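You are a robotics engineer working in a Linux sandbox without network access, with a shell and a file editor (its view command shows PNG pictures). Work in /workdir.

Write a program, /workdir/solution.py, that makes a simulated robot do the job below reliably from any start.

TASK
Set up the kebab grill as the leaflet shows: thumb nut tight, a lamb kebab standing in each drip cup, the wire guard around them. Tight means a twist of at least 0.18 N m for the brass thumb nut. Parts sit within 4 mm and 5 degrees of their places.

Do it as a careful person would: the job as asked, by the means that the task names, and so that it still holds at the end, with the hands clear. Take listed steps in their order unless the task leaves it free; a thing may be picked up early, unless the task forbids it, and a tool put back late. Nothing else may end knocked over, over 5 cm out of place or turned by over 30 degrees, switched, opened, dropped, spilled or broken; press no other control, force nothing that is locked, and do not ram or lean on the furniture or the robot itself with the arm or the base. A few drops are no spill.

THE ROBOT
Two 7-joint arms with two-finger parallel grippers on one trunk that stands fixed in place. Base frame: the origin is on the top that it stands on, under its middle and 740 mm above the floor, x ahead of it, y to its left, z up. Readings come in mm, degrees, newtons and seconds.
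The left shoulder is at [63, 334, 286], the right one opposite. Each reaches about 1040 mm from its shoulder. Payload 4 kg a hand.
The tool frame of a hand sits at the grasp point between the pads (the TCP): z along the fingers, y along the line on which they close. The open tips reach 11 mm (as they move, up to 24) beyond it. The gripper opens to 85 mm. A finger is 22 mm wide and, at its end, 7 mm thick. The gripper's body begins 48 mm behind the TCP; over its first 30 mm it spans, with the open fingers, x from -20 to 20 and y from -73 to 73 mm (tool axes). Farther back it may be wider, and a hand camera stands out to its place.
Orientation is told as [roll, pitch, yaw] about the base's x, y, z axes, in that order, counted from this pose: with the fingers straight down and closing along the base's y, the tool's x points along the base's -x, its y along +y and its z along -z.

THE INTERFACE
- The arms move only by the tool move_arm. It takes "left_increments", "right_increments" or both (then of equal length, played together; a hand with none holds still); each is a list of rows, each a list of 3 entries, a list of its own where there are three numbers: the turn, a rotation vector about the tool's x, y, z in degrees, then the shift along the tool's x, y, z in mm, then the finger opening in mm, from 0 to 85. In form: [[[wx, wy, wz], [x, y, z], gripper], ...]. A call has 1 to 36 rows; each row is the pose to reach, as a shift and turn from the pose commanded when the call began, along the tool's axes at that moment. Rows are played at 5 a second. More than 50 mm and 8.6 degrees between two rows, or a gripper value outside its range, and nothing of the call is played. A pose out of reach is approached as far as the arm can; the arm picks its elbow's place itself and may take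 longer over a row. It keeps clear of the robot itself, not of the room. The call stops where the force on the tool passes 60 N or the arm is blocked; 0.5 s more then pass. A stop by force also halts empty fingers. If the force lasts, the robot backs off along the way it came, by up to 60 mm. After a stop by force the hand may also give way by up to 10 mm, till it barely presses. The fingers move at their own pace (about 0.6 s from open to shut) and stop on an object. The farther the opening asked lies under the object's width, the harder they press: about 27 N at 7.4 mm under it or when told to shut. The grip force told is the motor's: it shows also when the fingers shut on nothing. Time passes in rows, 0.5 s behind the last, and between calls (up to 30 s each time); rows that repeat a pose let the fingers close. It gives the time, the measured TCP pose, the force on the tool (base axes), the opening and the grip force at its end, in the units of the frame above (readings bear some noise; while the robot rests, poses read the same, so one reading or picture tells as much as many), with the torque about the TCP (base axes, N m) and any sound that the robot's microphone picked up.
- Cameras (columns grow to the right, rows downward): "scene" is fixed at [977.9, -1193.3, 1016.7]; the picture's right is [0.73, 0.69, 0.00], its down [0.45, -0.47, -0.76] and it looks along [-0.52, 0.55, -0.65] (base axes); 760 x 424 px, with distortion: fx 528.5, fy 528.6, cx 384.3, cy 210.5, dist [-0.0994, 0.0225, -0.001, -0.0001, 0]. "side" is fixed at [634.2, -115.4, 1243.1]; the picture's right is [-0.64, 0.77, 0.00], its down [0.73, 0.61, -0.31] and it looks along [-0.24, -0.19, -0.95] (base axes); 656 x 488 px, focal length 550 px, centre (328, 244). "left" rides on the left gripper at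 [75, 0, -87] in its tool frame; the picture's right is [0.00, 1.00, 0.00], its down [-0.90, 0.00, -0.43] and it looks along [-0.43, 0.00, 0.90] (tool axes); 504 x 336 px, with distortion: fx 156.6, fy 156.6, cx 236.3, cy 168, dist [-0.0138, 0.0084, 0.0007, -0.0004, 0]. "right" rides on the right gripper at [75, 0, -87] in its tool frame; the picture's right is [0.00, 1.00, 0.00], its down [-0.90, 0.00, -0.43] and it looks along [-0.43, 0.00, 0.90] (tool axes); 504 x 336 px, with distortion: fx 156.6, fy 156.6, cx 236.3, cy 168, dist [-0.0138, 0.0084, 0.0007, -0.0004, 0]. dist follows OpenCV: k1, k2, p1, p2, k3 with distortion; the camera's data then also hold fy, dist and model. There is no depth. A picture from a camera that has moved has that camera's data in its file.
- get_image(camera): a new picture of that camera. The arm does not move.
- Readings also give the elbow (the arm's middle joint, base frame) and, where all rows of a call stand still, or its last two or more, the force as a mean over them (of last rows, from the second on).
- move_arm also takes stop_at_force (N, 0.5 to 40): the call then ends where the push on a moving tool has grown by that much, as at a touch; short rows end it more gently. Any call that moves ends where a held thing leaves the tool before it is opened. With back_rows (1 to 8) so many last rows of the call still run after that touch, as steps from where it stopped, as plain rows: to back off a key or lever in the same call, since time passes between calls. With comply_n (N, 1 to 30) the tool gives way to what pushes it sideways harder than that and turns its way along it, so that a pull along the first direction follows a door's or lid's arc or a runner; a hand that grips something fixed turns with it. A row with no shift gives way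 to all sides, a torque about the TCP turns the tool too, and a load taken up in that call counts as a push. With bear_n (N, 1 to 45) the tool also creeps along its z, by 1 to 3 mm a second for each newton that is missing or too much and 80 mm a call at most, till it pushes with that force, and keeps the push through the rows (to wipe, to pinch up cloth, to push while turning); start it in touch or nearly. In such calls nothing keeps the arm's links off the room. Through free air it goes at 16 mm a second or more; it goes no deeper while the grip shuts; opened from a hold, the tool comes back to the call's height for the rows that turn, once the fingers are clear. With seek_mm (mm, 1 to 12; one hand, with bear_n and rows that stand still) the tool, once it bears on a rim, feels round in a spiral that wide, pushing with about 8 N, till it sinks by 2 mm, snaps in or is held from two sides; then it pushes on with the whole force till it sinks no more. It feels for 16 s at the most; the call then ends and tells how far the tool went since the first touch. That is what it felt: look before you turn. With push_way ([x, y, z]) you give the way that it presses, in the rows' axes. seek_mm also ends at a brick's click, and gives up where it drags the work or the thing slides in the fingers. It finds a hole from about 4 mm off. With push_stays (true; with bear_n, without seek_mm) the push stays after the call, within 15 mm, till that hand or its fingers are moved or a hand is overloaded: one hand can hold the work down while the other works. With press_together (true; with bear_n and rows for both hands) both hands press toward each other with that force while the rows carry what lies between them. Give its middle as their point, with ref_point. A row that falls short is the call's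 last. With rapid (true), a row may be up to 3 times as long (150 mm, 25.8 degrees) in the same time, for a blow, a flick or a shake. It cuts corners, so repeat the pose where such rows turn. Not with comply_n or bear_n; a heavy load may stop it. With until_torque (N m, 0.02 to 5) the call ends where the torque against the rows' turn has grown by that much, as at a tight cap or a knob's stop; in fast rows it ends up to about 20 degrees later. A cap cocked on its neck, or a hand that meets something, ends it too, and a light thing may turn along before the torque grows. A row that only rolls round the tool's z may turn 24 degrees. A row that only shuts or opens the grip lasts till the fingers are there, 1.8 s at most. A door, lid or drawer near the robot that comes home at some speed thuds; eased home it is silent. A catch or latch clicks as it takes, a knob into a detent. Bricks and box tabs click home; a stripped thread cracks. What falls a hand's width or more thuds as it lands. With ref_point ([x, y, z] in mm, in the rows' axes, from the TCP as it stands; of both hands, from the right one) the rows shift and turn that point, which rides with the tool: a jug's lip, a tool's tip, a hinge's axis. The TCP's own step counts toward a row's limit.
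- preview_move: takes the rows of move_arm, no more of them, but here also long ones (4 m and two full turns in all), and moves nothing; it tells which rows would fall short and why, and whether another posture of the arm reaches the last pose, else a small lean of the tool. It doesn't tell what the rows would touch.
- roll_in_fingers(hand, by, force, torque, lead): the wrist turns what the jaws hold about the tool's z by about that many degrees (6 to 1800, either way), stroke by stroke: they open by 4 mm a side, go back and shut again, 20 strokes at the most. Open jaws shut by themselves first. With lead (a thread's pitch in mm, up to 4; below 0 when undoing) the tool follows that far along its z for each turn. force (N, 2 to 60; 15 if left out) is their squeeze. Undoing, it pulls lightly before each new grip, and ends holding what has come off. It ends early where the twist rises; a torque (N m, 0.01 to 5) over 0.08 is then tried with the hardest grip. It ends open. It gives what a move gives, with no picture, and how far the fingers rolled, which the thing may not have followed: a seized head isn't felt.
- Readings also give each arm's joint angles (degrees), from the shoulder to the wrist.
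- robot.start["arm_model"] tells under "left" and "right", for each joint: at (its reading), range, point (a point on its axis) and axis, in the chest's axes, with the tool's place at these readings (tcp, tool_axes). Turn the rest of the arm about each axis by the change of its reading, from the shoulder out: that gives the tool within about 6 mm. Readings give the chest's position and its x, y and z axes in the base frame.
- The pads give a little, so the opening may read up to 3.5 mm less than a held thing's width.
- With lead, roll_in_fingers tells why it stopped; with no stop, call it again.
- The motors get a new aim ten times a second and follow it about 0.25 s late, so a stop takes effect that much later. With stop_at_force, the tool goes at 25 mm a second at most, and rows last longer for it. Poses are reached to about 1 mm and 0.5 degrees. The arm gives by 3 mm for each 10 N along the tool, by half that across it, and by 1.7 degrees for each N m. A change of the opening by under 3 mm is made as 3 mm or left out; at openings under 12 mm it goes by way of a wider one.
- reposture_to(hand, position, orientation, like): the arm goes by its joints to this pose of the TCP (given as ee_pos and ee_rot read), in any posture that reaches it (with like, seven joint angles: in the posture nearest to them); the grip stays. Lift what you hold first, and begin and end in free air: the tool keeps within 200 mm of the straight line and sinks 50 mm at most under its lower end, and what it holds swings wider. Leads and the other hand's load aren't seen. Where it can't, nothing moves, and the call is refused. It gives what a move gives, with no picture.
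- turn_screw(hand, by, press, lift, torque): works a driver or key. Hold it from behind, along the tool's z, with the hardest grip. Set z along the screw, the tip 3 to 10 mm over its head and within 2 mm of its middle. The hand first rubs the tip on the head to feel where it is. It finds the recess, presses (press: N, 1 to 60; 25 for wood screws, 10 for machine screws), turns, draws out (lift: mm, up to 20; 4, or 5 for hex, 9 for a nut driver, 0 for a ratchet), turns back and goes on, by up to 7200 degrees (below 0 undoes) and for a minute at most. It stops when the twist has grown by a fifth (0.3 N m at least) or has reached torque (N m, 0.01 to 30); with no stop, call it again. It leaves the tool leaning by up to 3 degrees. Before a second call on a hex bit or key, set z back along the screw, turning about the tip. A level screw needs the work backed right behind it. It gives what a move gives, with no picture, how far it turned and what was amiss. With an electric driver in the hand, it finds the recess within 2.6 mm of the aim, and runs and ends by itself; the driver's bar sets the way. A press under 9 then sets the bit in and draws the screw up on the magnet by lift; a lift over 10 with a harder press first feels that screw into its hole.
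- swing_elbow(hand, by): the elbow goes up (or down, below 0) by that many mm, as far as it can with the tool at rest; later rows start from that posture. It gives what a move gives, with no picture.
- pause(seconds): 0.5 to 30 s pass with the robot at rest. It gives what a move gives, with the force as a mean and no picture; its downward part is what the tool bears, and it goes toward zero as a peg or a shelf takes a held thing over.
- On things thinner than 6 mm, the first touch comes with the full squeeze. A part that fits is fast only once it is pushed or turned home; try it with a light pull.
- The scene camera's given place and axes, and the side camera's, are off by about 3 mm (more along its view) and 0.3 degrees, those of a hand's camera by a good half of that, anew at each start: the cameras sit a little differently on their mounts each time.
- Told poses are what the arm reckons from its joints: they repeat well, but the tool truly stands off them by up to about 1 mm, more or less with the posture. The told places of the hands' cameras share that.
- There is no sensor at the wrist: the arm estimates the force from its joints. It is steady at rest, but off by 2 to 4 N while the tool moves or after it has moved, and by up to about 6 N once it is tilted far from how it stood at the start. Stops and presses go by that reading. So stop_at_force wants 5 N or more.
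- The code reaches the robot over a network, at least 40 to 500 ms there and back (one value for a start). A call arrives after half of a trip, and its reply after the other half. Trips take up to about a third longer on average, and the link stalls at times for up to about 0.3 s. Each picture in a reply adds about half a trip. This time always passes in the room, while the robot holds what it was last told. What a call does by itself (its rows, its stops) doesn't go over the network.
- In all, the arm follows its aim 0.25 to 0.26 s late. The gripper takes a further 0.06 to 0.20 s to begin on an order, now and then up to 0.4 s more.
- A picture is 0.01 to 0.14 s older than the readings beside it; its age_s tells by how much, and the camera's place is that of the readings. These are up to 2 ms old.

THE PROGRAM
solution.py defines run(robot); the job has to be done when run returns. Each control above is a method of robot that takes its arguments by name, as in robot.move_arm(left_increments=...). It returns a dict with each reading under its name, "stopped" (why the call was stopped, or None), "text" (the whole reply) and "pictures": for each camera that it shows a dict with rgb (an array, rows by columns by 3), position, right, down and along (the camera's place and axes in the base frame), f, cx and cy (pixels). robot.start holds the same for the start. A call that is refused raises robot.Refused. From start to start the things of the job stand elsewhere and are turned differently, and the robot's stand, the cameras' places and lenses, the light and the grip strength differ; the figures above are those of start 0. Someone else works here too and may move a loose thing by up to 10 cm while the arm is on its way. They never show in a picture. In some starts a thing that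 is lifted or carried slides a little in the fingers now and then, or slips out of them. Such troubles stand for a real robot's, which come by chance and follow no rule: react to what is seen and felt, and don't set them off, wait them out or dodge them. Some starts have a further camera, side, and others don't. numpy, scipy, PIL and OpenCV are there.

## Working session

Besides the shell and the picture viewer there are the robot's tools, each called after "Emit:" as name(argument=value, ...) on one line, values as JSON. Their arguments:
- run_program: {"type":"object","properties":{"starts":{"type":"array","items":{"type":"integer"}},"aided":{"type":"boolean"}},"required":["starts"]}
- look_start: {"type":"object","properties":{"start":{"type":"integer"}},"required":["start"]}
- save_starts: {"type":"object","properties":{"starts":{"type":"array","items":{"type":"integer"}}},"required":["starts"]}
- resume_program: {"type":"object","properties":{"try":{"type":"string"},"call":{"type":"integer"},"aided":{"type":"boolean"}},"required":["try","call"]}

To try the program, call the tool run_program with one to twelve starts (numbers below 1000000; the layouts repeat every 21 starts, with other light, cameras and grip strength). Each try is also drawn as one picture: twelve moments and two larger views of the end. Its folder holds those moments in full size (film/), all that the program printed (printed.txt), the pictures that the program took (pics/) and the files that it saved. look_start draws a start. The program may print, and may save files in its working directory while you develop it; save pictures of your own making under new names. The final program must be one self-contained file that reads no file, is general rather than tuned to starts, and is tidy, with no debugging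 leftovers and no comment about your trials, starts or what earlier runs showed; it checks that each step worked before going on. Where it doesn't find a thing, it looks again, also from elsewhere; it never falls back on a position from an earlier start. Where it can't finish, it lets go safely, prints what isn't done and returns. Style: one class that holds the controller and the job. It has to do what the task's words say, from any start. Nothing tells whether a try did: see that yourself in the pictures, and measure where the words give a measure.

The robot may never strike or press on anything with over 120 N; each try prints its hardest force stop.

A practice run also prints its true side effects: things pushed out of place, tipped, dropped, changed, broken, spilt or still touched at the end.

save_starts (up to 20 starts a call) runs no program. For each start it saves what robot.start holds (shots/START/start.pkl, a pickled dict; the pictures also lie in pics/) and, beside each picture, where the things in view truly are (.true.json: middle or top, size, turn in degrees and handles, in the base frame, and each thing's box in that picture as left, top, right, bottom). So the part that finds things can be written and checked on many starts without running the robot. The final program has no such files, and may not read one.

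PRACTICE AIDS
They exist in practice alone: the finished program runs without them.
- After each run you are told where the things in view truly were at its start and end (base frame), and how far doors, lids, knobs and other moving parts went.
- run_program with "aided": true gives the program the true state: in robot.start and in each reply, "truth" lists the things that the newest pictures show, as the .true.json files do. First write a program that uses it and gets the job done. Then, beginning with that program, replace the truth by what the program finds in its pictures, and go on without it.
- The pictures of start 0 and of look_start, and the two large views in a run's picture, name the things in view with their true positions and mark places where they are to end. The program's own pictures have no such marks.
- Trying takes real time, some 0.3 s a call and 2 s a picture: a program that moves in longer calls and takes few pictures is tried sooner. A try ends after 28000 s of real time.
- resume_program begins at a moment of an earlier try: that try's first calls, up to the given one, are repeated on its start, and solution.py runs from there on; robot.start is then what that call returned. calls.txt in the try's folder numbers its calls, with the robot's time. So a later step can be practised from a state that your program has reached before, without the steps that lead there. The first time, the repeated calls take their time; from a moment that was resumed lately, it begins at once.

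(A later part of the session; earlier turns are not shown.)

```bash
cd /workdir; cat dev/src/2_plan.py
```

```text
    # ---------------------------------------------------------------- planning grips

    def part_posts(self, part):
        foot, axis = part.pose[:3, 3], part.pose[:3, 2]
        lean = np.hypot(*axis[:2])
        posts = []
        for radius, low, high in SHAPES[part.kind]:
            count = int(lean * (high - low) / 10) + 1
            for along in low + (np.arange(count) + .5) * (high - low) / count:
                x, y, z = foot + along * axis
                half = (high - low) / count / 2
                posts.append((x, y, radius + half * lean / 2, -1., z + half * abs(axis[2]) + radius * lean))
        if part.kind == 'guard':
            posts += [(*(foot + side * 104 * part.pose[:3, 0])[:2], 19., -1., foot[2] + 148) for side in (-1, 1)]
        return posts

    def posts(self, hand, skip=None, moving=False):
        """Everything that stands about, as upright cylinders (x, y, radius, from, to)."""
        posts = self.robot_posts(hand, moving) + self.unknown
        if self.grill is not None:
            x, y = self.grill[:2]
            posts += [(x, y, BASE_RADIUS, -1., PLATE_Z - 6), (x, y, 8.5, -1., 178.), (x, y, 3., -1., STUD_Z)]
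            posts += [(*seat[:2], 21., -1., SEAT_Z) for seat in self.seats(self.grill, self.front)]
        for part in self.parts:
            if part is not skip and not any(part is load for load in self.load.values()):
                posts += self.part_posts(part)
        return posts

    @classmethod
    def seats(cls, grill, front):
        return grill[..., None, :] + SEAT_CIRCLE * cls.flat(np.add.outer(front, np.arange(SEATS) * 360 / SEATS))

    def floor(self, points, grow=0.):
        """The height of the top under the given points, or of the board, the rack or the plate on it."""
        height = np.zeros(points.shape[:-1])
        for slab, half, top in ((self.board, BOARD_HALF, BOARD_Z), (self.rack, RACK_HALF, RACK_Z)):
            if slab is not None:
                x, y, _ = np.moveaxis((points - slab[:3, 3]) @ slab[:3, :3], -1, 0)
                height = np.where((abs(x) < half[0] + grow) & (abs(y) < half[1] + grow), top, height)
        if self.grill is not None:
            x, y, _ = np.moveaxis(points - self.grill, -1, 0)
            height = np.where(np.hypot(x, y) < PLATE_RADIUS + grow, PLATE_Z, height)
        return height

    def sunk(self, poses, points, grow=0.):
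        """For each pose, how deep the lowest of the points is under the floor."""
        body = self.apply(poses, points)
        return (self.floor(body, grow) - body[..., 2]).max(axis=-1)

    def grip_frame(self, kind, tilt, rise=0.):
        """The tool in a part's frame, the camera toward x, leaning by `tilt`."""
        grip, angle = GRIPS[kind], np.radians(max(abs(tilt), .01))
        middle, slope = (grip.length - rise) / 2, np.tan(angle)
        corner = -(max(-middle / slope, middle * slope - 2 * PAD_HALF / np.cos(angle)) + middle * slope) / 2
        tip = [np.copysign(1, tilt) * (corner - PAD_HALF * np.cos(angle)), 0., grip.low + rise + PAD_HALF * np.sin(angle)]
        axes = self.facing(0., tilt)
        return self.frame(tip - self.tip_reach(grip.width) * axes[:, 2], axes)

    def alike(self, kind, pose):
        """The poses at which a part looks the same as at `pose`."""
        poses = pose @ self.frame(axes=self.spin(np.arange(0., 360., 180. if kind == 'guard' else 10.)))
        if kind == 'tube' and pose[2, 2] < .5:
            return np.r_[poses, poses @ self.frame(130 * UP, self.turn([180., 0., 0.]))]
        return poses

    def usual_grips(self, kind):
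        """The ways to hold an upright part; the guard is held by its top band, between two kebabs and off its tabs."""
        usual, spots = GRIPS[kind], [np.eye(4)]
        if kind == 'guard':
            spots = [self.frame(GUARD_RADIUS * self.flat(angle), self.spin(angle + side))
                     for angle in (np.arange(SEATS) + .5) * 360 / SEATS - 90 for side in (-90, 90) if abs(self.wrap(angle, 180.)) > 25]
        return [Item(cost=.08 * abs(abs(tilt) - abs(usual.tilts[0])) + rise + (tilt < 0), local=spot @ self.grip_frame(kind, tilt, rise),
                     gap=usual.gap, width=usual.width, shut=usual.shut, pivot=usual.low, tilt=tilt, odd=False)
                for spot in spots for tilt in usual.tilts for rise in ((0.,) if kind == 'guard' else (0., 2.5))]

    def odd_grips(self, part, zones, cramped=False):
        """For each of the zones of a part as it lies, and each tilt of the tool, the grip with the longest contact.
        In a cramped spot the fingers open less, and the hand leans sideways."""
        solid, poses = [(0., 0., *drum) for drum in SHAPES[part.kind]], self.alike(part.kind, part.pose)[:36]
        rolls, more = ([-2, 0, 2, 16, 18, 20], 10.) if cramped else ([0, 18], 18.)
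        poses = poses[(abs(poses[:, 2, 1]).argmin() + np.array(rolls)) % len(poses)]
        sides, depths = (grid.ravel() for grid in np.meshgrid(np.linspace(-9., 9., 9), [1.5, 3., 4.5, 6.5, 10., 15.]))
        grips = {}
        for low, high, width in zones:
            tip, pivot, meat = self.tip_reach(width), (low + high) / 2, part.kind == 'kebab' and width > 20
            floor = self.floor(self.apply(part.pose, pivot * UP[None]), -3.)[0] + 1.5
            shut, spread = (np.vstack([self.box_points(box, 8.) for box in self.finger_boxes(gap)]) for gap in (width + 4, width + more))
            touched = np.stack(np.meshgrid([-2., 0., 2.], [0.], np.arange(low + .5, high)), -1).reshape(-1, 3)
            for pose, tilt in itertools.product(poses, np.arange(-180., 180., 15. if meat else 7.5)):
                axes = self.facing(0., tilt)
                if pose[2, :3] @ axes[:, 2] > -.3:
                    continue
                frames = self.frame(pivot * UP - np.c_[sides, 0 * sides, tip - depths] @ axes.T, axes)
                x, _, z = np.moveaxis(self.apply(np.linalg.inv(frames), touched), -1, 0)
                contact = ((abs(x) < PAD_HALF - 1) & (z < tip - 1) & (z > tip - 36)).sum(axis=1) / 3
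                costs = .5 * np.maximum(10 - contact, 0) + 3 * (1 - contact / (high - low)) + .05 * abs(sides) + .05 * abs(depths - 6)
                for index in np.argsort(costs):
                    way = self.shifted(frames[index], np.multiply.outer([0., 12., 24.], pose[2, :3]))
                    fingers = np.vstack([self.apply(way[0], shut), *self.apply(way, spread)])
                    if contact[index] > 3 and self.apply(pose, fingers)[:, 2].min() > floor and self.distance(fingers[None], solid) > 1:
                        grips[low, tilt, index] = Item(
                            cost=costs[index] + meat * (10 + abs(pivot - 90) / 15), local=frames[index], gap=width + more, width=width,
                            shut=None if meat else max(GRIPS[part.kind].shut, width - 6.5), pivot=pivot, tilt=tilt, odd=True)
                        break
        return list(grips.values())

    def onward_grips(self, part):
        """The grips with which a part can go straight to its place. A kebab's tip has to be in the camera's sight."""
        if part.kind == 'kebab' and not self.stands('kebab', part.pose):
            return [Item(**dict(vars(grip), cost=grip.cost + .3 * max(abs(grip.tilt) - 45, 0) + 6 * (grip.tilt < 0)))
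                    for grip in self.odd_grips(part, ZONES['kebab'][:1]) if -50 < grip.tilt < 65]
        return [grip for grip in self.usual_grips(part.kind) if part.pose[2, 2] > .5 and not (part.kind == 'guard' and grip.tilt)]

    def rate(self, hand, poses, lifts, points, posts):
        """How well the tool can come straight down to each pose; under 0 it can't."""
        way = self.shifted(poses[:, None], np.multiply.outer(lifts, UP))
        slack = self.posture(hand, way).slack.min(axis=1)
        score = np.where(slack < 0, slack - 50, slack)
        good = np.flatnonzero(slack >= 0)
        if len(good):
            room = self.clearance(hand, way[good].reshape(-1, 4, 4), points, posts).reshape(len(good), -1).min(axis=1)
            room = np.where(self.sunk(poses[good], points, 3.) > -1., -5., room)
            score[good] = np.minimum(np.minimum(slack[good], 12.), room - 2) + .05 * (
                np.minimum(slack[good], 30.) + np.minimum(room, 30.)) * (room > 2)
        return score

    def best_pick(self, hand, part, grip):
        """The best side to take a part from, and its rating; a side that has failed is a last choice."""
        poses = self.alike(part.kind, part.pose) @ grip.local
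        score = self.rate(hand, poses, [0., 20., 45., 75.], self.hand_points(grip.gap, grip.width), self.posts(hand, part))
        score -= 8 * abs(poses[:, 2, 1]) * (score > 8)
        for miss in self.misses:
            again = (np.linalg.norm(poses[:, :3, 3] - miss[:3, 3], axis=1) < 25) & (abs(poses[:, :3, 1] @ miss[:3, 1]) > .85)
            score[again & (score > 0) & (poses[:, :3, 2] @ miss[:3, 2] > .9)] /= 10
        return score.max(), poses[score.argmax()]

    def best_put(self, hand, part, grip, goal):
        """The best side to put a part down from, and its rating. On a stopover it may fall the last bit.
        A kebab had better be in reach high over its place, too, where it passes the others."""
        poses, posts = goal.poses @ grip.local, np.array(self.posts(hand, part))
        points, fall = self.hand_points(grip.width + goal.spread, grip.width), 0.
        if not goal.final:
            fall = np.clip(self.sunk(poses, self.box_points([(-11, 11), (-40, 40), (0, self.tip_reach(grip.width))], 99.)) + 2, 0, 9)
            poses = self.shifted(poses, fall[:, None] * UP)
        elif part.kind != 'guard':
            under = (np.hypot(*(posts[:, :2] - goal.pose[:2, 3]).T) < 5) & (posts[:, 2] > 15)
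            posts[under, 4] = np.minimum(posts[under, 4], goal.pose[2, 3] - 12)
        score = self.rate(hand, poses, np.linspace(0., goal.drop, 4), points, posts) * (1 - fall / 30)
        if goal.final and part.kind == 'kebab':
            score *= np.clip(1 + self.posture(hand, self.shifted(poses, 200 * UP)).slack / 20, .2, 1.)
        return score.max(), poses[score.argmax()]

    def plan(self, part, grips, goals, hands=HANDS, routed=True):
        """The best hand, grip and two tool poses that take a part to one of the goals, or None."""
        best = None
        for grip, hand in itertools.product(sorted(grips, key=lambda grip: grip.cost), hands):
            take = None
            for goal in goals:
                if best is not None and best.score > min(15., 1.1 * (take or 15.) + 1.5) - grip.cost - goal.cost:
                    continue
                take, pick = self.best_pick(hand, part, grip) if take is None else (take, pick)
                if take < 0:
                    break
                leave, put = self.best_put(hand, part, grip, goal)
                plan = Item(score=min(take, leave) + .1 * max(take, leave) - grip.cost - goal.cost,
                            part=part, hand=hand, grip=grip, goal=goal, pick=pick, put=put, grips=grips)
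                if leave >= 0 and (best is None or plan.score > best.score) and (not routed or self.connects(plan)):
                    best = plan
        return best

    def connects(self, plan):
        """Whether there is a way from the pick to the put."""
        points = np.vstack([self.hand_points(plan.grip.width), self.apply(np.linalg.inv(plan.grip.local), self.part_points(plan.part.kind))])
        return self.route(plan.hand, self.shifted(plan.pick, 75 * UP), self.shifted(plan.put, plan.goal.drop * UP),
                          points, self.posts(plan.hand, plan.part)) is not None

    def goal(self, kind, seat=None, cost=0.):
        """The place of a part on the grill."""
        place = PLACES[kind]
        foot = self.grill if seat is None else self.seats(self.grill, self.front)[seat]
        if kind == 'kebab':
            foot = self.cups[seat].pose[:3, 3] * [1, 1, 0]
        pose = self.frame(foot + place.z * UP, self.spin(self.front + 90))
        return Item(pose=pose, poses=pose[None] if kind == 'guard' else self.alike(kind, pose), drop=place.drop,
                    entry=place.entry, spread=12., seat=seat, cost=cost, final=True)

    def goals(self, kind):
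        """The free places for a kind of part; of the seats, those near a shoulder come first, and those that gave trouble last."""
        if kind not in ('cup', 'kebab'):
            return [self.goal(kind)]
        seats, taken = self.seats(self.grill, self.front), [part.seat for part in self.parts if part.placed and part.kind == kind]
        order = np.argsort(np.min([np.linalg.norm(seats - spot, axis=1) for spot in self.shoulder.values()], axis=0))
        order = sorted(order, key=lambda seat: self.balked.count((kind, seat)))
        return [self.goal(kind, seat, 2. * rank) for rank, seat in enumerate(seat for seat in order if seat not in taken)]

    def resting(self, kind, spots, headings, tilt):
        """Poses of a part that rests on the floor with its middle over the spots, tilted toward the headings."""
        axes = self.spin(headings) @ self.turn([0., tilt, 0.])
        poses = self.frame(spots - SHAPES[kind][-1][2] / 2 * axes[..., 2], axes)
        return self.shifted(poses, self.sunk(poses, self.part_points(kind))[..., None] * UP)

    def free_poses(self, part):
        """Poses on free level spots, upright or for a kebab lying; first those near, on the board and off the edge."""
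        back, right, left = self.area
        spots = self.grid((back + 40, right + 40), (self.grill[0] + 150, left - 40), 50.).reshape(-1, 1, 3)
        costs = (np.linalg.norm(spots - (self.middle(part) + self.grill) / 2, axis=-1) - 100 * (self.floor(spots) == BOARD_Z)
                 + 2 * np.maximum(spots[..., 0] - self.grill[0] - 70, 0))
        headings, tilt = (np.arange(0., 360., 45.), 90.) if part.kind == 'kebab' else (np.zeros(1), 0.)
        poses = self.resting(part.kind, spots[costs.ravel().argsort()], headings, tilt).reshape(-1, 4, 4)
        body = self.apply(poses, self.part_points(part.kind))
        level = np.ptp(np.c_[self.floor(body, 15.), self.floor(body, -15.)], axis=1) == 0
        return poses[level & (self.distance(body, self.posts(HANDS[0], part)) > 35) & (self.floor(body).max(axis=1) <= BOARD_Z)]

    def stopovers(self, part, goals):
        """A few free spots from which a hand can take the part on to one of the goals."""
        start, stops, grips = part.pose, [], None
        for part.pose in self.free_poses(part)[:80]:
            if all(np.linalg.norm(stop.pose[:3, 3] - part.pose[:3, 3]) > 80 for stop in stops) and len(stops) < 7:
                grips = grips or self.onward_grips(part)
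                plan = self.plan(part, grips, goals, routed=False)
                if plan and plan.score > 2:
                    stops.append(Item(pose=part.pose, spot=self.middle(part) * [1, 1, 0], cost=4 + len(stops) / 2 - plan.score / 4))
        part.pose = start
        return stops

    def relay(self, part, goals):
        """A plan that sets a part down in the open and more upright, so that another grip can take it on."""
        kind, stops, headings = part.kind, self.stopovers(part, goals), np.arange(0., 360., 10.)
        self.tried.append(self.middle(part))
        for cramped in (False, True):
            grips = self.odd_grips(part, ZONES[kind], cramped) + (self.usual_grips(kind) if part.pose[2, 2] > .5 else [])
            for tilts in RESTS[kind]:
                plan = self.plan(part, grips, [
                    Item(poses=self.alike(kind, stop.pose) if kind == 'kebab' else
                         np.concatenate([self.resting(kind, stop.spot, headings, side) for side in {tilt, -tilt}]),
                         drop=45., spread=40. if kind == 'cup' else 20., cost=stop.cost + .12 * (tilt - tilts[0]), final=False)
                    for tilt in tilts for stop in stops if tilt < 100 or not any(np.hypot(*(stop.spot - spot)[:2]) < 40 for spot in self.tried)])
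                if plan:
                    return plan
        return None

    def choose(self, kind):
        """The plan for the next part of a kind: what has fallen comes first. Failing a direct way, the part goes
        to a stopover, and failing that, a small part that is in the way does."""
        goals, plans = self.goals(kind), []
        parts = sorted(self.loose(kind), key=lambda part: not part.fallen)
        for part in parts:
            plan = self.plan(part, self.onward_grips(part), goals)
            if part.fallen and (plan is None or plan.score < -8):
                plan = self.relay(part, goals) or plan
            plans += [plan] if plan else []
            if plan and (part.fallen or plan.score > 9):
                return plan
        for part in parts:
            plans = plans or [plan for plan in [not part.fallen and self.relay(part, goals)] if plan]
        for other in self.beside(self.middle(parts[0])):
            if other.kind != kind and other.kind in ('ring', 'cap', 'nut', 'cup'):
                plans = plans or [plan for plan in [self.relay(other, self.goals(other.kind))] if plan]
        if not plans:
            raise RuntimeError(f'no hand gets a grip on a {kind}')
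        return max(plans, key=lambda plan: plan.score)
```

```bash
cd /workdir; cat dev/src/7_job.py
```

```text
    # ---------------------------------------------------------------- taking a part

    def holds(self, hand, grip):
        if grip.shut is None:
            return self.now[hand + '_grasp_force'] > 3.
        return abs(self.now[hand + '_opening'] - grip.width - .5) < 3.5

    def squeeze(self, hand, part, grip):
        """Shut the fingers on a part. Meat must not be crushed: it is gripped step by step, and a kebab's
        handle only once nothing wider is in the way."""
        steps = np.arange(30., 16., -3.1) if grip.shut is None else [19., grip.shut] if part.kind == 'kebab' else [grip.shut]
        for opening in steps:
            self.fingers(hand, opening)
            if self.now[hand + '_grasp_force'] > 6:
                break
        return self.holds(hand, grip)

    def check_hold(self, hand):
        if not self.holds(hand, self.load[hand].grip):
            raise RuntimeError(f'the {self.load[hand].kind} slipped out')

    def take(self, plan):
        """Look closely, grip and lift. Returns the plan that was followed, or None if a new one is needed."""
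        part, hand, kind = plan.part, plan.hand, plan.part.kind
        planned = part.pose = plan.pick @ np.linalg.inv(plan.grip.local)
        large = kind == 'guard' or kind in ('tube', 'kebab') and part.pose[2, 2] < .7
        views = self.look(self.top(part), 220. if large else 170., (hand,), self.bearing(plan.pick[:3, 0]), 20. * (kind == 'kebab'))
        if views:
            self.examine(part, views)
        if np.abs(self.apply(part.pose - planned, self.part_points(kind))).max() > 4:
            plan = self.plan(part, plan.grips, [plan.goal], (hand,))
            if plan is None:
                return None
            planned = part.pose = plan.pick @ np.linalg.inv(plan.grip.local)
        self.misses.append(plan.pick)
        self.opening[hand] = self.gap[hand] = plan.grip.gap
        if not self.travel(hand, self.shifted(plan.pick, 65 * UP)):
            raise RuntimeError(f'there is no clear way to the {kind}')
        self.examine(part, views + [self.snap(hand)])
        pick = part.pose @ np.linalg.inv(planned) @ plan.pick
        away = UP - pick[2, 1] * pick[:3, 1]
        near = self.shifted(pick, 28 * away)
        self.move(hand, near, 12., stop_at_force=9)
        self.settle(hand, near)
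        self.move(hand, self.shifted(self.aim[hand], -28 * away), 4., stop_at_force=8)
        if np.linalg.norm(self.pose(hand)[:3, 3] - pick[:3, 3]) < 4:
            if self.squeeze(hand, part, plan.grip):
                self.misses.pop()
                self.lift(hand, part, plan.grip)
                return plan
            self.fingers(hand, plan.grip.gap)
        self.move(hand, self.shifted(self.aim[hand], 65 * away), 20.)
        raise RuntimeError(f'the fingers did not get hold of the {kind}')

    def lift(self, hand, part, grip):
        """Note how the part sits between the pads, and raise it."""
        racked = part.kind == 'kebab' and self.stands('kebab', part.pose)
        hold = np.linalg.inv(self.pose(hand)) @ part.pose
        if part.kind != 'guard':
            axis = hold[:3, 2] * [1, 0, 1] / np.hypot(hold[0, 2], hold[2, 2])
            hold = self.nudged(hold, grip.pivot, np.r_[0., 0., 0., self.swing(hold[:3, 2], axis)])
            hold[1, 3] = 0.
        vars(part).update(hold=hold, grip=grip, origin=self.aim[hand], hole=None, seat=None, mishaps=0)
        self.load[hand] = part
        self.rise(hand, 75. if racked else 45.)
        self.check_hold(hand)
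        if part.kind in ('kebab', 'guard'):
            view = self.snap(hand)
            self.refit_hold(part, view)
            if racked and part.pose[2, 3] < RACK_Z:
                part.hole = self.find_hole(view, part.pose[:3, 3] * [1, 1, 0])

    def find_hole(self, view, near):
        """Where the tip of a kebab stood in the rack, by the dark hole that it has left."""
        spots = self.grid(near - 11, near + 11, .5).reshape(-1, 3)
        spots, around = spots[np.linalg.norm(spots - near, axis=1) < 11], self.flat(np.arange(0., 360., 45.))
        hole, rim = (self.sample(self.hue(view, 'light'), self.project(view, spots[:, None] + RACK_Z * UP + radius * around))
                     for radius in (.7, 6.))
        return spots[np.argmax(np.quantile(rim, .25, axis=1) - hole.mean(axis=1))] + HOLE_Z * UP

    # ---------------------------------------------------------------- placing a part

    def plumb(self, tool, hold, foot):
        """The tool pose near `tool` that has the held part upright with its foot at `foot`."""
        axes = (tool @ hold)[:3, :3]
        return self.frame(foot, self.turn(self.swing(axes[:, 2], UP)) @ axes) @ np.linalg.inv(hold)

    def refit_hold(self, part, view):
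        """See how the part sits in the fingers now; the picture tells little along its line of sight."""
        if part.kind == 'guard':
            return self.refit_guard(part, view)
        if part.kind == 'kebab':
            return self.refit_kebab(part, view) if part.grip.shut else None
        pose, side, none = view.tool @ part.hold, view.tool[:3, 1], np.zeros(3)
        ray = pose[:3, 3] + MARKS[part.kind].rims[0][1] * pose[:3, 2] - view.pose[:3, 3]
        across = np.cross(side, ray / np.linalg.norm(ray))
        shifts = [np.r_[2.5 * across, none], np.r_[.5 * side, none]]
        (shifted, score), (turned, better) = (
            self.fit([view], part.kind, self.fit([view], part.kind, pose, freedoms, 1., 8)[0], np.array(freedoms) / 2, 0., 8)
            for freedoms in (shifts, shifts + [np.r_[none, 5 * side]]))
        part.hold = np.linalg.inv(view.tool) @ (turned if better > score + .1 * (part.kind != 'tube') else shifted)

    def refit_guard(self, part, view):
        """The guard hangs from its rim and may sag or swing any way."""
        spread, best = np.array([3., 1.5, 3., 7., 6., 3.]), np.zeros(6)

        def swung(trials):
            return self.frame(trials[..., :3], self.turn(trials[..., 3:])) @ part.hold

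        for soft, share in ((2.5, 1.), (1., .4), (0., .2)):
            best, top = self.climb(lambda trials: self.match(view, 'guard', view.tool @ swung(trials), soft)
                                   - .003 * ((trials / spread) ** 2).sum(axis=1), best, share * spread, 10, 300)
        part.hold = swung(best)
        if top < .2:
            raise RuntimeError('the guard hangs askew')

    def kebab_hulls(self):
        """Points round each piece of a kebab and round its handle, in its own frame."""
        corners, bevels = np.array(list(itertools.product((-1, 1), repeat=3))), np.r_[np.eye(3), (1 - np.eye(3)) / 2 ** .5]
        hulls = [(corners[:, None] * (piece[3:6] - radius + radius * bevels)).reshape(-1, 3)
                 @ (self.turn([*piece[6:8], 0.]) @ self.spin(piece[8])).T + piece[:3]
                 for piece, radius in zip(PIECES, itertools.cycle((3.5, .6)))]
        around = self.flat(np.arange(0., 360., 30.))
        handle = [radius * around + z * UP for radius, z in ((3.5, 147.6), (5.5, 150.1), (6.2, 154.6), (6.2, 180.))]
        return np.array(hulls + [np.vstack(handle)])

    def painter(self, view, pose, fine, coarse):
        """A measure for a kebab near `pose`: it is drawn, and its colours are weighed with the picture's between two blurs."""
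        red, green, blue = np.moveaxis(self.blur(view.rgb, .5), -1, 0)
        tints = np.dstack([(red - green) / (red + green + 30), (green - blue) / (green + blue + 30) / 2])
        tints = (self.blur(tints, fine) - self.blur(tints, coarse)) * self.in_sight(view)[..., None]
        low = np.round(self.project(view, pose[:3, 3] + 100 * pose[:3, 2]) - [30, 90]).astype(int)
        tints = cv2.warpAffine(tints, np.c_[3 * np.eye(2), 1 - 3 * low], (180, 510), flags=cv2.INTER_CUBIC)
        tints, hulls, colours = cv2.split(tints), self.kebab_hulls(), np.zeros((2, 256), np.float32)
        colours[:, 1:len(hulls)] = PIECES[:, 9:].T

        def measure(poses):
            pixels = self.project(view, self.apply(poses[:, None], hulls))
            scores = []
            for pieces in np.round(8 * (3 * (pixels - low) + 1)).astype(np.int32):
                drawing = np.zeros(tints[0].shape, np.uint8)
                for label, piece in enumerate(pieces, 1):
                    cv2.fillConvexPoly(drawing, cv2.convexHull(piece), label, cv2.LINE_8, 3)
                scores.append(sum(np.vdot(cv2.LUT(drawing, colour), tint) for colour, tint in zip(colours, tints)))
            return np.array(scores) / (6 + 3 * coarse / 1.8) + 6 * self.match(view, 'kebab', poses, fine)

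        return measure

    def refit_kebab(self, part, view):
        """A kebab leans in its rack, and it may slide or swing between the pads. Trials hold its shifts along the
        pads, its axis and across the pads, its swings in and out of their plane, and its spin."""
        pose, side = view.tool @ part.hold, view.tool[:3, 1]
        ahead, likely = np.cross(side, pose[:3, 2]), np.array([1.5, 1.5, .8, 4., .6, 1e3])

        def moved(trials):
            changes = np.c_[trials[:, :3] @ [ahead, pose[:3, 2], side], trials[:, 3:5] @ [side, ahead]]
            return self.nudged(pose, 165., changes) @ self.frame(axes=self.spin(trials[:, 5]))

        def score(*blurs):
            measure = self.painter(view, pose, *blurs)
            return lambda trials: measure(moved(trials)) - .4 * np.log1p((trials / likely) ** 2).sum(axis=1)

        rough, fine = score(1.2, 5.), score(.3, 1.8)
        trials = np.array(list(itertools.product([0.], (-20, -13, -7, 0, 6), [0.], np.arange(-20., 21., 2.5), [0.], (0, 22, 45, 67))))
        best, _ = max((self.climb(rough, trial, [2., 3., .3, 1.5, .2, 15.], 6, 48) for trial in trials[np.argsort(-rough(trials))[:3]]),
                      key=lambda fit: fit[1])
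        best, _ = max((self.climb(fine, best + spin * np.eye(6)[5], [1.2, 1.5, .5, .7, .4, 5.], 8, 80) for spin in range(0, 360, 90)),
                      key=lambda fit: fit[1])
        best, part.score = self.climb(fine, best, [.8, .8, .4, .4, .3, 2.], 12, 100)
        if part.score > 10:
            part.hold = np.linalg.inv(view.tool) @ moved(best[None])[0]

    def height(self, hand, goal):
        """How far the foot of the held part is over its place."""
        return (self.pose(hand) @ self.load[hand].hold)[2, 3] - goal.pose[2, 3]

    def lower(self, hand, goal, height, step):
        """Let the held part down to `height` over its place, or till it bears. Returns whether it does."""
        stopped = self.move(hand, self.shifted(self.aim[hand], (height - self.height(hand, goal)) * UP), step, stop_at_force=7)
        self.check_hold(hand)
        return stopped

    def feel_in(self, hand):
        """Feel round for the hole or the rim under the held part."""
        self.play(hand, np.array([self.aim[hand]] * 3), bear_n=8, seek_mm=4, push_way=(-self.aim[hand][2, :3]).tolist())
        self.aim[hand] = self.pose(hand)

    def touch(self, hand, goal, pose):
        """Bring the held part over the tool pose `pose` and let it down. Returns its height then."""
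        over = self.shifted(pose, max(self.height(hand, goal), goal.entry + 7) * UP)
        self.move(hand, self.shifted(self.aim[hand], (over[2, 3] - self.aim[hand][2, 3]) * UP), 10.)
        self.move(hand, over, 10.)
        self.settle(hand, over, 1.)
        if self.height(hand, goal) < goal.entry + 9 or not self.lower(hand, goal, goal.entry + 7, 10.):
            self.settle(hand, self.shifted(pose, (goal.entry + 7) * UP))
            self.lower(hand, goal, -8., 2.5 if goal.entry > 50 else 1.4)
        return self.height(hand, goal)

    def sight(self, hand, part, goal):
        """The tool pose that has the held part in its place, by a picture; by another one if the part has slipped."""
        for _ in range(3):
            before, view = part.hold, self.snap(hand)
            self.refit_hold(part, view)
            if goal.final and part.kind != 'guard' and self.track([view]) > 15:
                raise RuntimeError('the grill was moved')
            place = self.goal(part.kind, goal.seat) if goal.final else goal
            pose = self.plumb(self.aim[hand], part.hold, place.pose[:3, 3])
            if np.linalg.norm((part.hold - before)[:3, 3]) < 5:
                break
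            self.move(hand, self.shifted(pose, max(goal.drop, self.height(hand, goal)) * UP), 10.)
        return pose

    def insert(self, hand, part, goal):
        """Aim the held part and let it down all the way, feeling for its place if it catches."""
        for _ in range(3):
            pose, depth = self.sight(hand, part, goal), PLACES[part.kind].slack
            if part.kind == 'nut':
                depth = self.touch(hand, goal, self.shifted(pose, 4.5 * pose[:3, 1])) - 1.4
            if depth < self.touch(hand, goal, pose) < goal.entry + 6:
                self.feel_in(hand)
                self.lower(hand, goal, -8., 2.5 if goal.entry > 50 else 1.4)
            height = self.height(hand, goal)
            if height < depth:
                return
            self.move(hand, self.shifted(self.aim[hand], (goal.drop - height if part.kind == 'guard' else 18) * UP), 10.)
        raise RuntimeError(f'the {part.kind} does not go into its place')

    def spear(self, hand, kebab, goal):
        """Let the held kebab down into its hole; if its tip catches, try all round. A picture has to show
        that it went into the hole, not down beside the cup's sleeve."""
        for aside in np.r_[np.zeros((1, 3)), 3 * self.flat([180., 0., 60., 240., 120., 300.])]:
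            pose = self.sight(hand, kebab, goal)
            hole = (pose @ kebab.hold)[:2, 3]
            height = self.touch(hand, goal, self.shifted(pose, self.spin(self.bearing(pose[:3, 0])) @ aside))
            if height < PLACES['kebab'].slack:
                self.refit_hold(kebab, self.snap(hand))
                if np.linalg.norm((self.pose(hand) @ kebab.hold)[:2, 3] - hole) < 6 and abs(self.height(hand, goal)) < 8:
                    return
            self.move(hand, self.shifted(self.aim[hand], (goal.drop - height) * UP), 10.)
        raise RuntimeError('the kebab does not go into its place')

    def release(self, hand, spread):
        part = self.load[hand]
        part.pose = self.pose(hand) @ part.hold
        self.fingers(hand, min(part.grip.width + spread, 85.))
        self.load[hand] = None

    def carry(self, hand, pose):
        if not self.travel(hand, pose):
            raise RuntimeError(f'there is no clear way for the {self.load[hand].kind}')
        self.check_hold(hand)

    def put(self, hand, goal, pose):
        """Bring the held part to its place on the grill, with the tool at about `pose`, let go and see that it's there."""
        part = self.load[hand]
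        part.seat = goal.seat
        self.carry(hand, self.plumb(pose, part.hold, goal.pose[:3, 3] + goal.drop * UP))
        (self.spear if part.kind == 'kebab' else self.insert)(hand, part, goal)
        self.release(hand, goal.spread)
        tight = part.kind == 'nut' and self.tighten(hand, part)
        self.rise(hand, 50.)
        if not (tight if part.kind == 'nut' else self.seated(part)):
            raise RuntimeError(f'the {part.kind} does not sit as it should')
        part.placed, self.doubt = True, None
        if part.kind == 'cup':
            self.cups[goal.seat] = part

    def set_down(self, hand, pose, spread):
        """Let the held part down with the tool at `pose`, and let go."""
        self.carry(hand, self.shifted(pose, 45 * UP))
        self.move(hand, self.shifted(pose, 12 * UP), 8., stop_at_force=7)
        self.move(hand, self.shifted(pose, -2 * UP), 2., stop_at_force=7)
        if self.aim[hand][2, 3] > pose[2, 3] + 15:
            self.feel_in(hand)
        self.release(hand, spread)
        self.rise(hand, 50.)

    def seated(self, part):
        """Whether a look from above, or failing that a second one, shows the part in its place."""
        kind = part.kind
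        for side in (None, self.bearing(self.middle(part) - self.grill)):
            top = self.goal(kind, part.seat).pose[:3, 3] + SHAPES[kind][-1][2] * UP
            slant = 20. * (kind == 'kebab' or side is not None)
            views = self.look(top, 260. if kind in ('ring', 'cup') else 200., slant=slant, side=side)
            if not views:
                return side is None
            self.track(views)
            place = self.goal(kind, part.seat).pose
            if kind == 'kebab':
                views += self.look(top, 200., (self.busy,), slant=30., side=self.bearing(views[0].pose[:3, 3] - top) + 90)
                pose, score = self.fit_lean(views, place)
                sits = score > 4.2 and self.stands('kebab', pose)
            else:
                pose, score = self.fit(views, kind, place, np.eye(6)[:2] * 1.5, .7, 8, 48)
                sits = score > .3 and np.linalg.norm(pose[:3, 3] - place[:3, 3]) < 4.5
            if sits:
                part.pose = pose
                return True
        return False

    def fit_lean(self, views, upright):
        """A kebab that stands on its tip as the pictures have it lean, and how well it shows."""
        def leaning(trials):
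            return upright @ self.frame(axes=self.turn(trials * [1, 1, 0]) @ self.spin(trials[:, 2]))

        def score(*blurs):
            measures = [self.painter(view, upright, *blurs) for view in views]
            return lambda trials: np.mean([measure(leaning(trials)) for measure in measures], axis=0) - .05 * (trials[:, :2] ** 2).sum(1)

        best, _ = self.climb(score(1.2, 5.), np.zeros(3), [2.5, 2.5, 30.], 6, 64)
        best, top = self.climb(score(.3, 1.8), best, [1., 1., 15.], 6, 64)
        return leaning(best[None])[0], top

    def tighten(self, hand, nut):
        """Run the nut down its stud and turn the wrist back. Returns whether it took the twist twice in a row."""
        self.fingers(hand, GRIPS['nut'].gap)
        poses = self.alike('nut', self.frame(nut.pose[:3, 3])) @ self.grip_frame('nut', 0., 1.)
        pose = poses[np.argmax(poses[:, :3, 1] @ self.aim[hand][:3, 1])]
        self.move(hand, pose, 5.)
        self.settle(hand, pose)
        wrist, stops = self.now[hand + '_joint angles'][6], ''
        while not stops.endswith('xx') and len(stops) < 6:
            self.now = self.robot.roll_in_fingers(hand=hand, by=1080, force=15, torque=NUT_TORQUE, lead=1)
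            stops += 'x' if any(word in (self.now['stopped'] or '') for word in ('twist', 'too hard')) else '-'
        self.aim[hand] = self.pose(hand)
        self.opening[hand] = self.gap[hand] = GRIPS['nut'].gap
        self.move(hand, self.shifted(self.aim[hand], 25 * UP), 12.)
        back = np.sign(self.shoulder[hand][1]) * (wrist - self.now[hand + '_joint angles'][6])
        self.play(hand, self.aim[hand] @ self.frame(axes=self.spin(np.linspace(0., back, int(abs(back) / 8) + 2)[1:])))
        nut.pose[2, 3] = NUT_Z
        return stops.endswith('xx')

    # ---------------------------------------------------------------- the job

    def bring(self, kind):
        """Take a part of this kind to its place, or to a stopover. Till that is done, the part is in doubt,
        and then whatever may have leant on it."""
        self.doubt = self.loose(kind)[0]
        plan = self.choose(kind)
        self.doubt, origin = plan.part, self.middle(plan.part)
        plan = self.take(plan)
        if plan and plan.goal.final:
            self.put(plan.hand, plan.goal, plan.put)
        elif plan:
            self.set_down(plan.hand, plan.put, plan.goal.spread)
        if not plan:
            self.doubt = None
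        elif plan.goal.final or plan.part.pose[2, 2] > .99:
            self.doubt = next((part for part in self.beside(origin) if part.fallen and abs(part.pose[2, 2]) < .98), None)

    def unload(self, hand):
        """After a mishap: note where the part was lost, or put it back where it came from. A kebab is first tried at another seat."""
        part = self.load[hand]
        if not self.holds(hand, part.grip):
            self.release(hand, 25.)
            part.pose[2, 3] += min(self.sunk(part.pose, self.part_points(part.kind)) + 10, 0.)
            self.rise(hand, 40.)
            return
        self.balked.append((part.kind, part.seat))
        self.rise(hand, 20.)
        part.mishaps += 1
        if part.kind == 'kebab' and part.seat is not None and part.mishaps < 3:
            held = Item(local=np.linalg.inv(part.hold), width=part.grip.width)
            for goal in self.goals('kebab'):
                rating, pose = self.best_put(hand, part, held, goal)
                if rating > 0:
                    return self.put(hand, goal, pose)
        if part.hole is None:
            return self.set_down(hand, part.origin, part.grip.gap - part.grip.width)
        hole = Item(pose=self.frame(part.hole), drop=50., entry=RACK_Z - HOLE_Z, final=False)
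        self.carry(hand, self.plumb(part.origin, part.hold, part.hole + hole.drop * UP))
        self.spear(hand, part, hole)
        self.release(hand, 12.)
        self.rise(hand, 50.)

    def prepare(self):
        """Get the arms ready and learn where everything is, keeping over the tallest part meanwhile."""
        views = [self.view_of(picture, camera) for camera, picture in self.robot.start['pictures'].items()]
        self.unknown = [(0., 0., 3000., -1., 195.)]
        for hand in HANDS:
            self.unwind(hand)
        self.find_grill(views)
        for hand in HANDS[::1 if self.busy == 'left' else -1]:
            self.check_camera(hand)
        self.survey()

    def work(self):
        """Place the parts in the leaflet's order. Whatever goes wrong, find out how things stand and go on.
        The grill is looked over when troubles pile up, and before the guard goes on."""
        least = np.inf
        while left := [kind for kind in PLACES for _ in range(self.wanted(kind))]:
            if len(left) < least:
                least, steps, troubles, review = len(left), 0, [], left == ['guard']
                tiles = [(x, y, 0.) for x in (30., -240.) for y in (-300., 300., 0., -600., 600.)]
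            steps += 1
            self.unknown = self.part_posts(self.doubt) if self.doubt and not self.load[self.busy] else []
            if len(troubles) > 8 or steps > 40 or not tiles and not self.loose(left[0]):
                raise RuntimeError(troubles[-1] if troubles and self.loose(left[0]) else f'the {left[0]} is not to be had')
            try:
                if self.load[self.busy]:
                    self.unload(self.busy)
                elif self.doubt:
                    point = self.middle(self.doubt)
                    self.forget(self.doubt)
                    self.doubt = None
                    self.search(point)
                elif review:
                    review = False
                    self.search(self.grill)
                elif self.loose(left[0]):
                    self.bring(left[0])
                else:
                    self.search(self.grill + tiles.pop(0))
            except (RuntimeError, self.robot.Refused) as error:
                troubles.append(error)
                review = len(troubles) % 2 == 0

    def run(self):
        try:
            self.prepare()
            self.work()
        except Exception as error:
            print('Not done:', ', '.join(f'{self.wanted(kind)} {kind}' for kind in PLACES if self.wanted(kind)), f'({error})')
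        for hand in HANDS:
            with contextlib.suppress(RuntimeError, self.robot.Refused):
                if self.load[hand]:
                    self.move(hand, self.shifted(self.aim[hand], -300 * UP), 5., stop_at_force=7)
                    self.release(hand, 20.)
                    self.rise(hand, 50.)
                self.rest(hand)


def run(robot):
    KebabGrill(robot).run()
```

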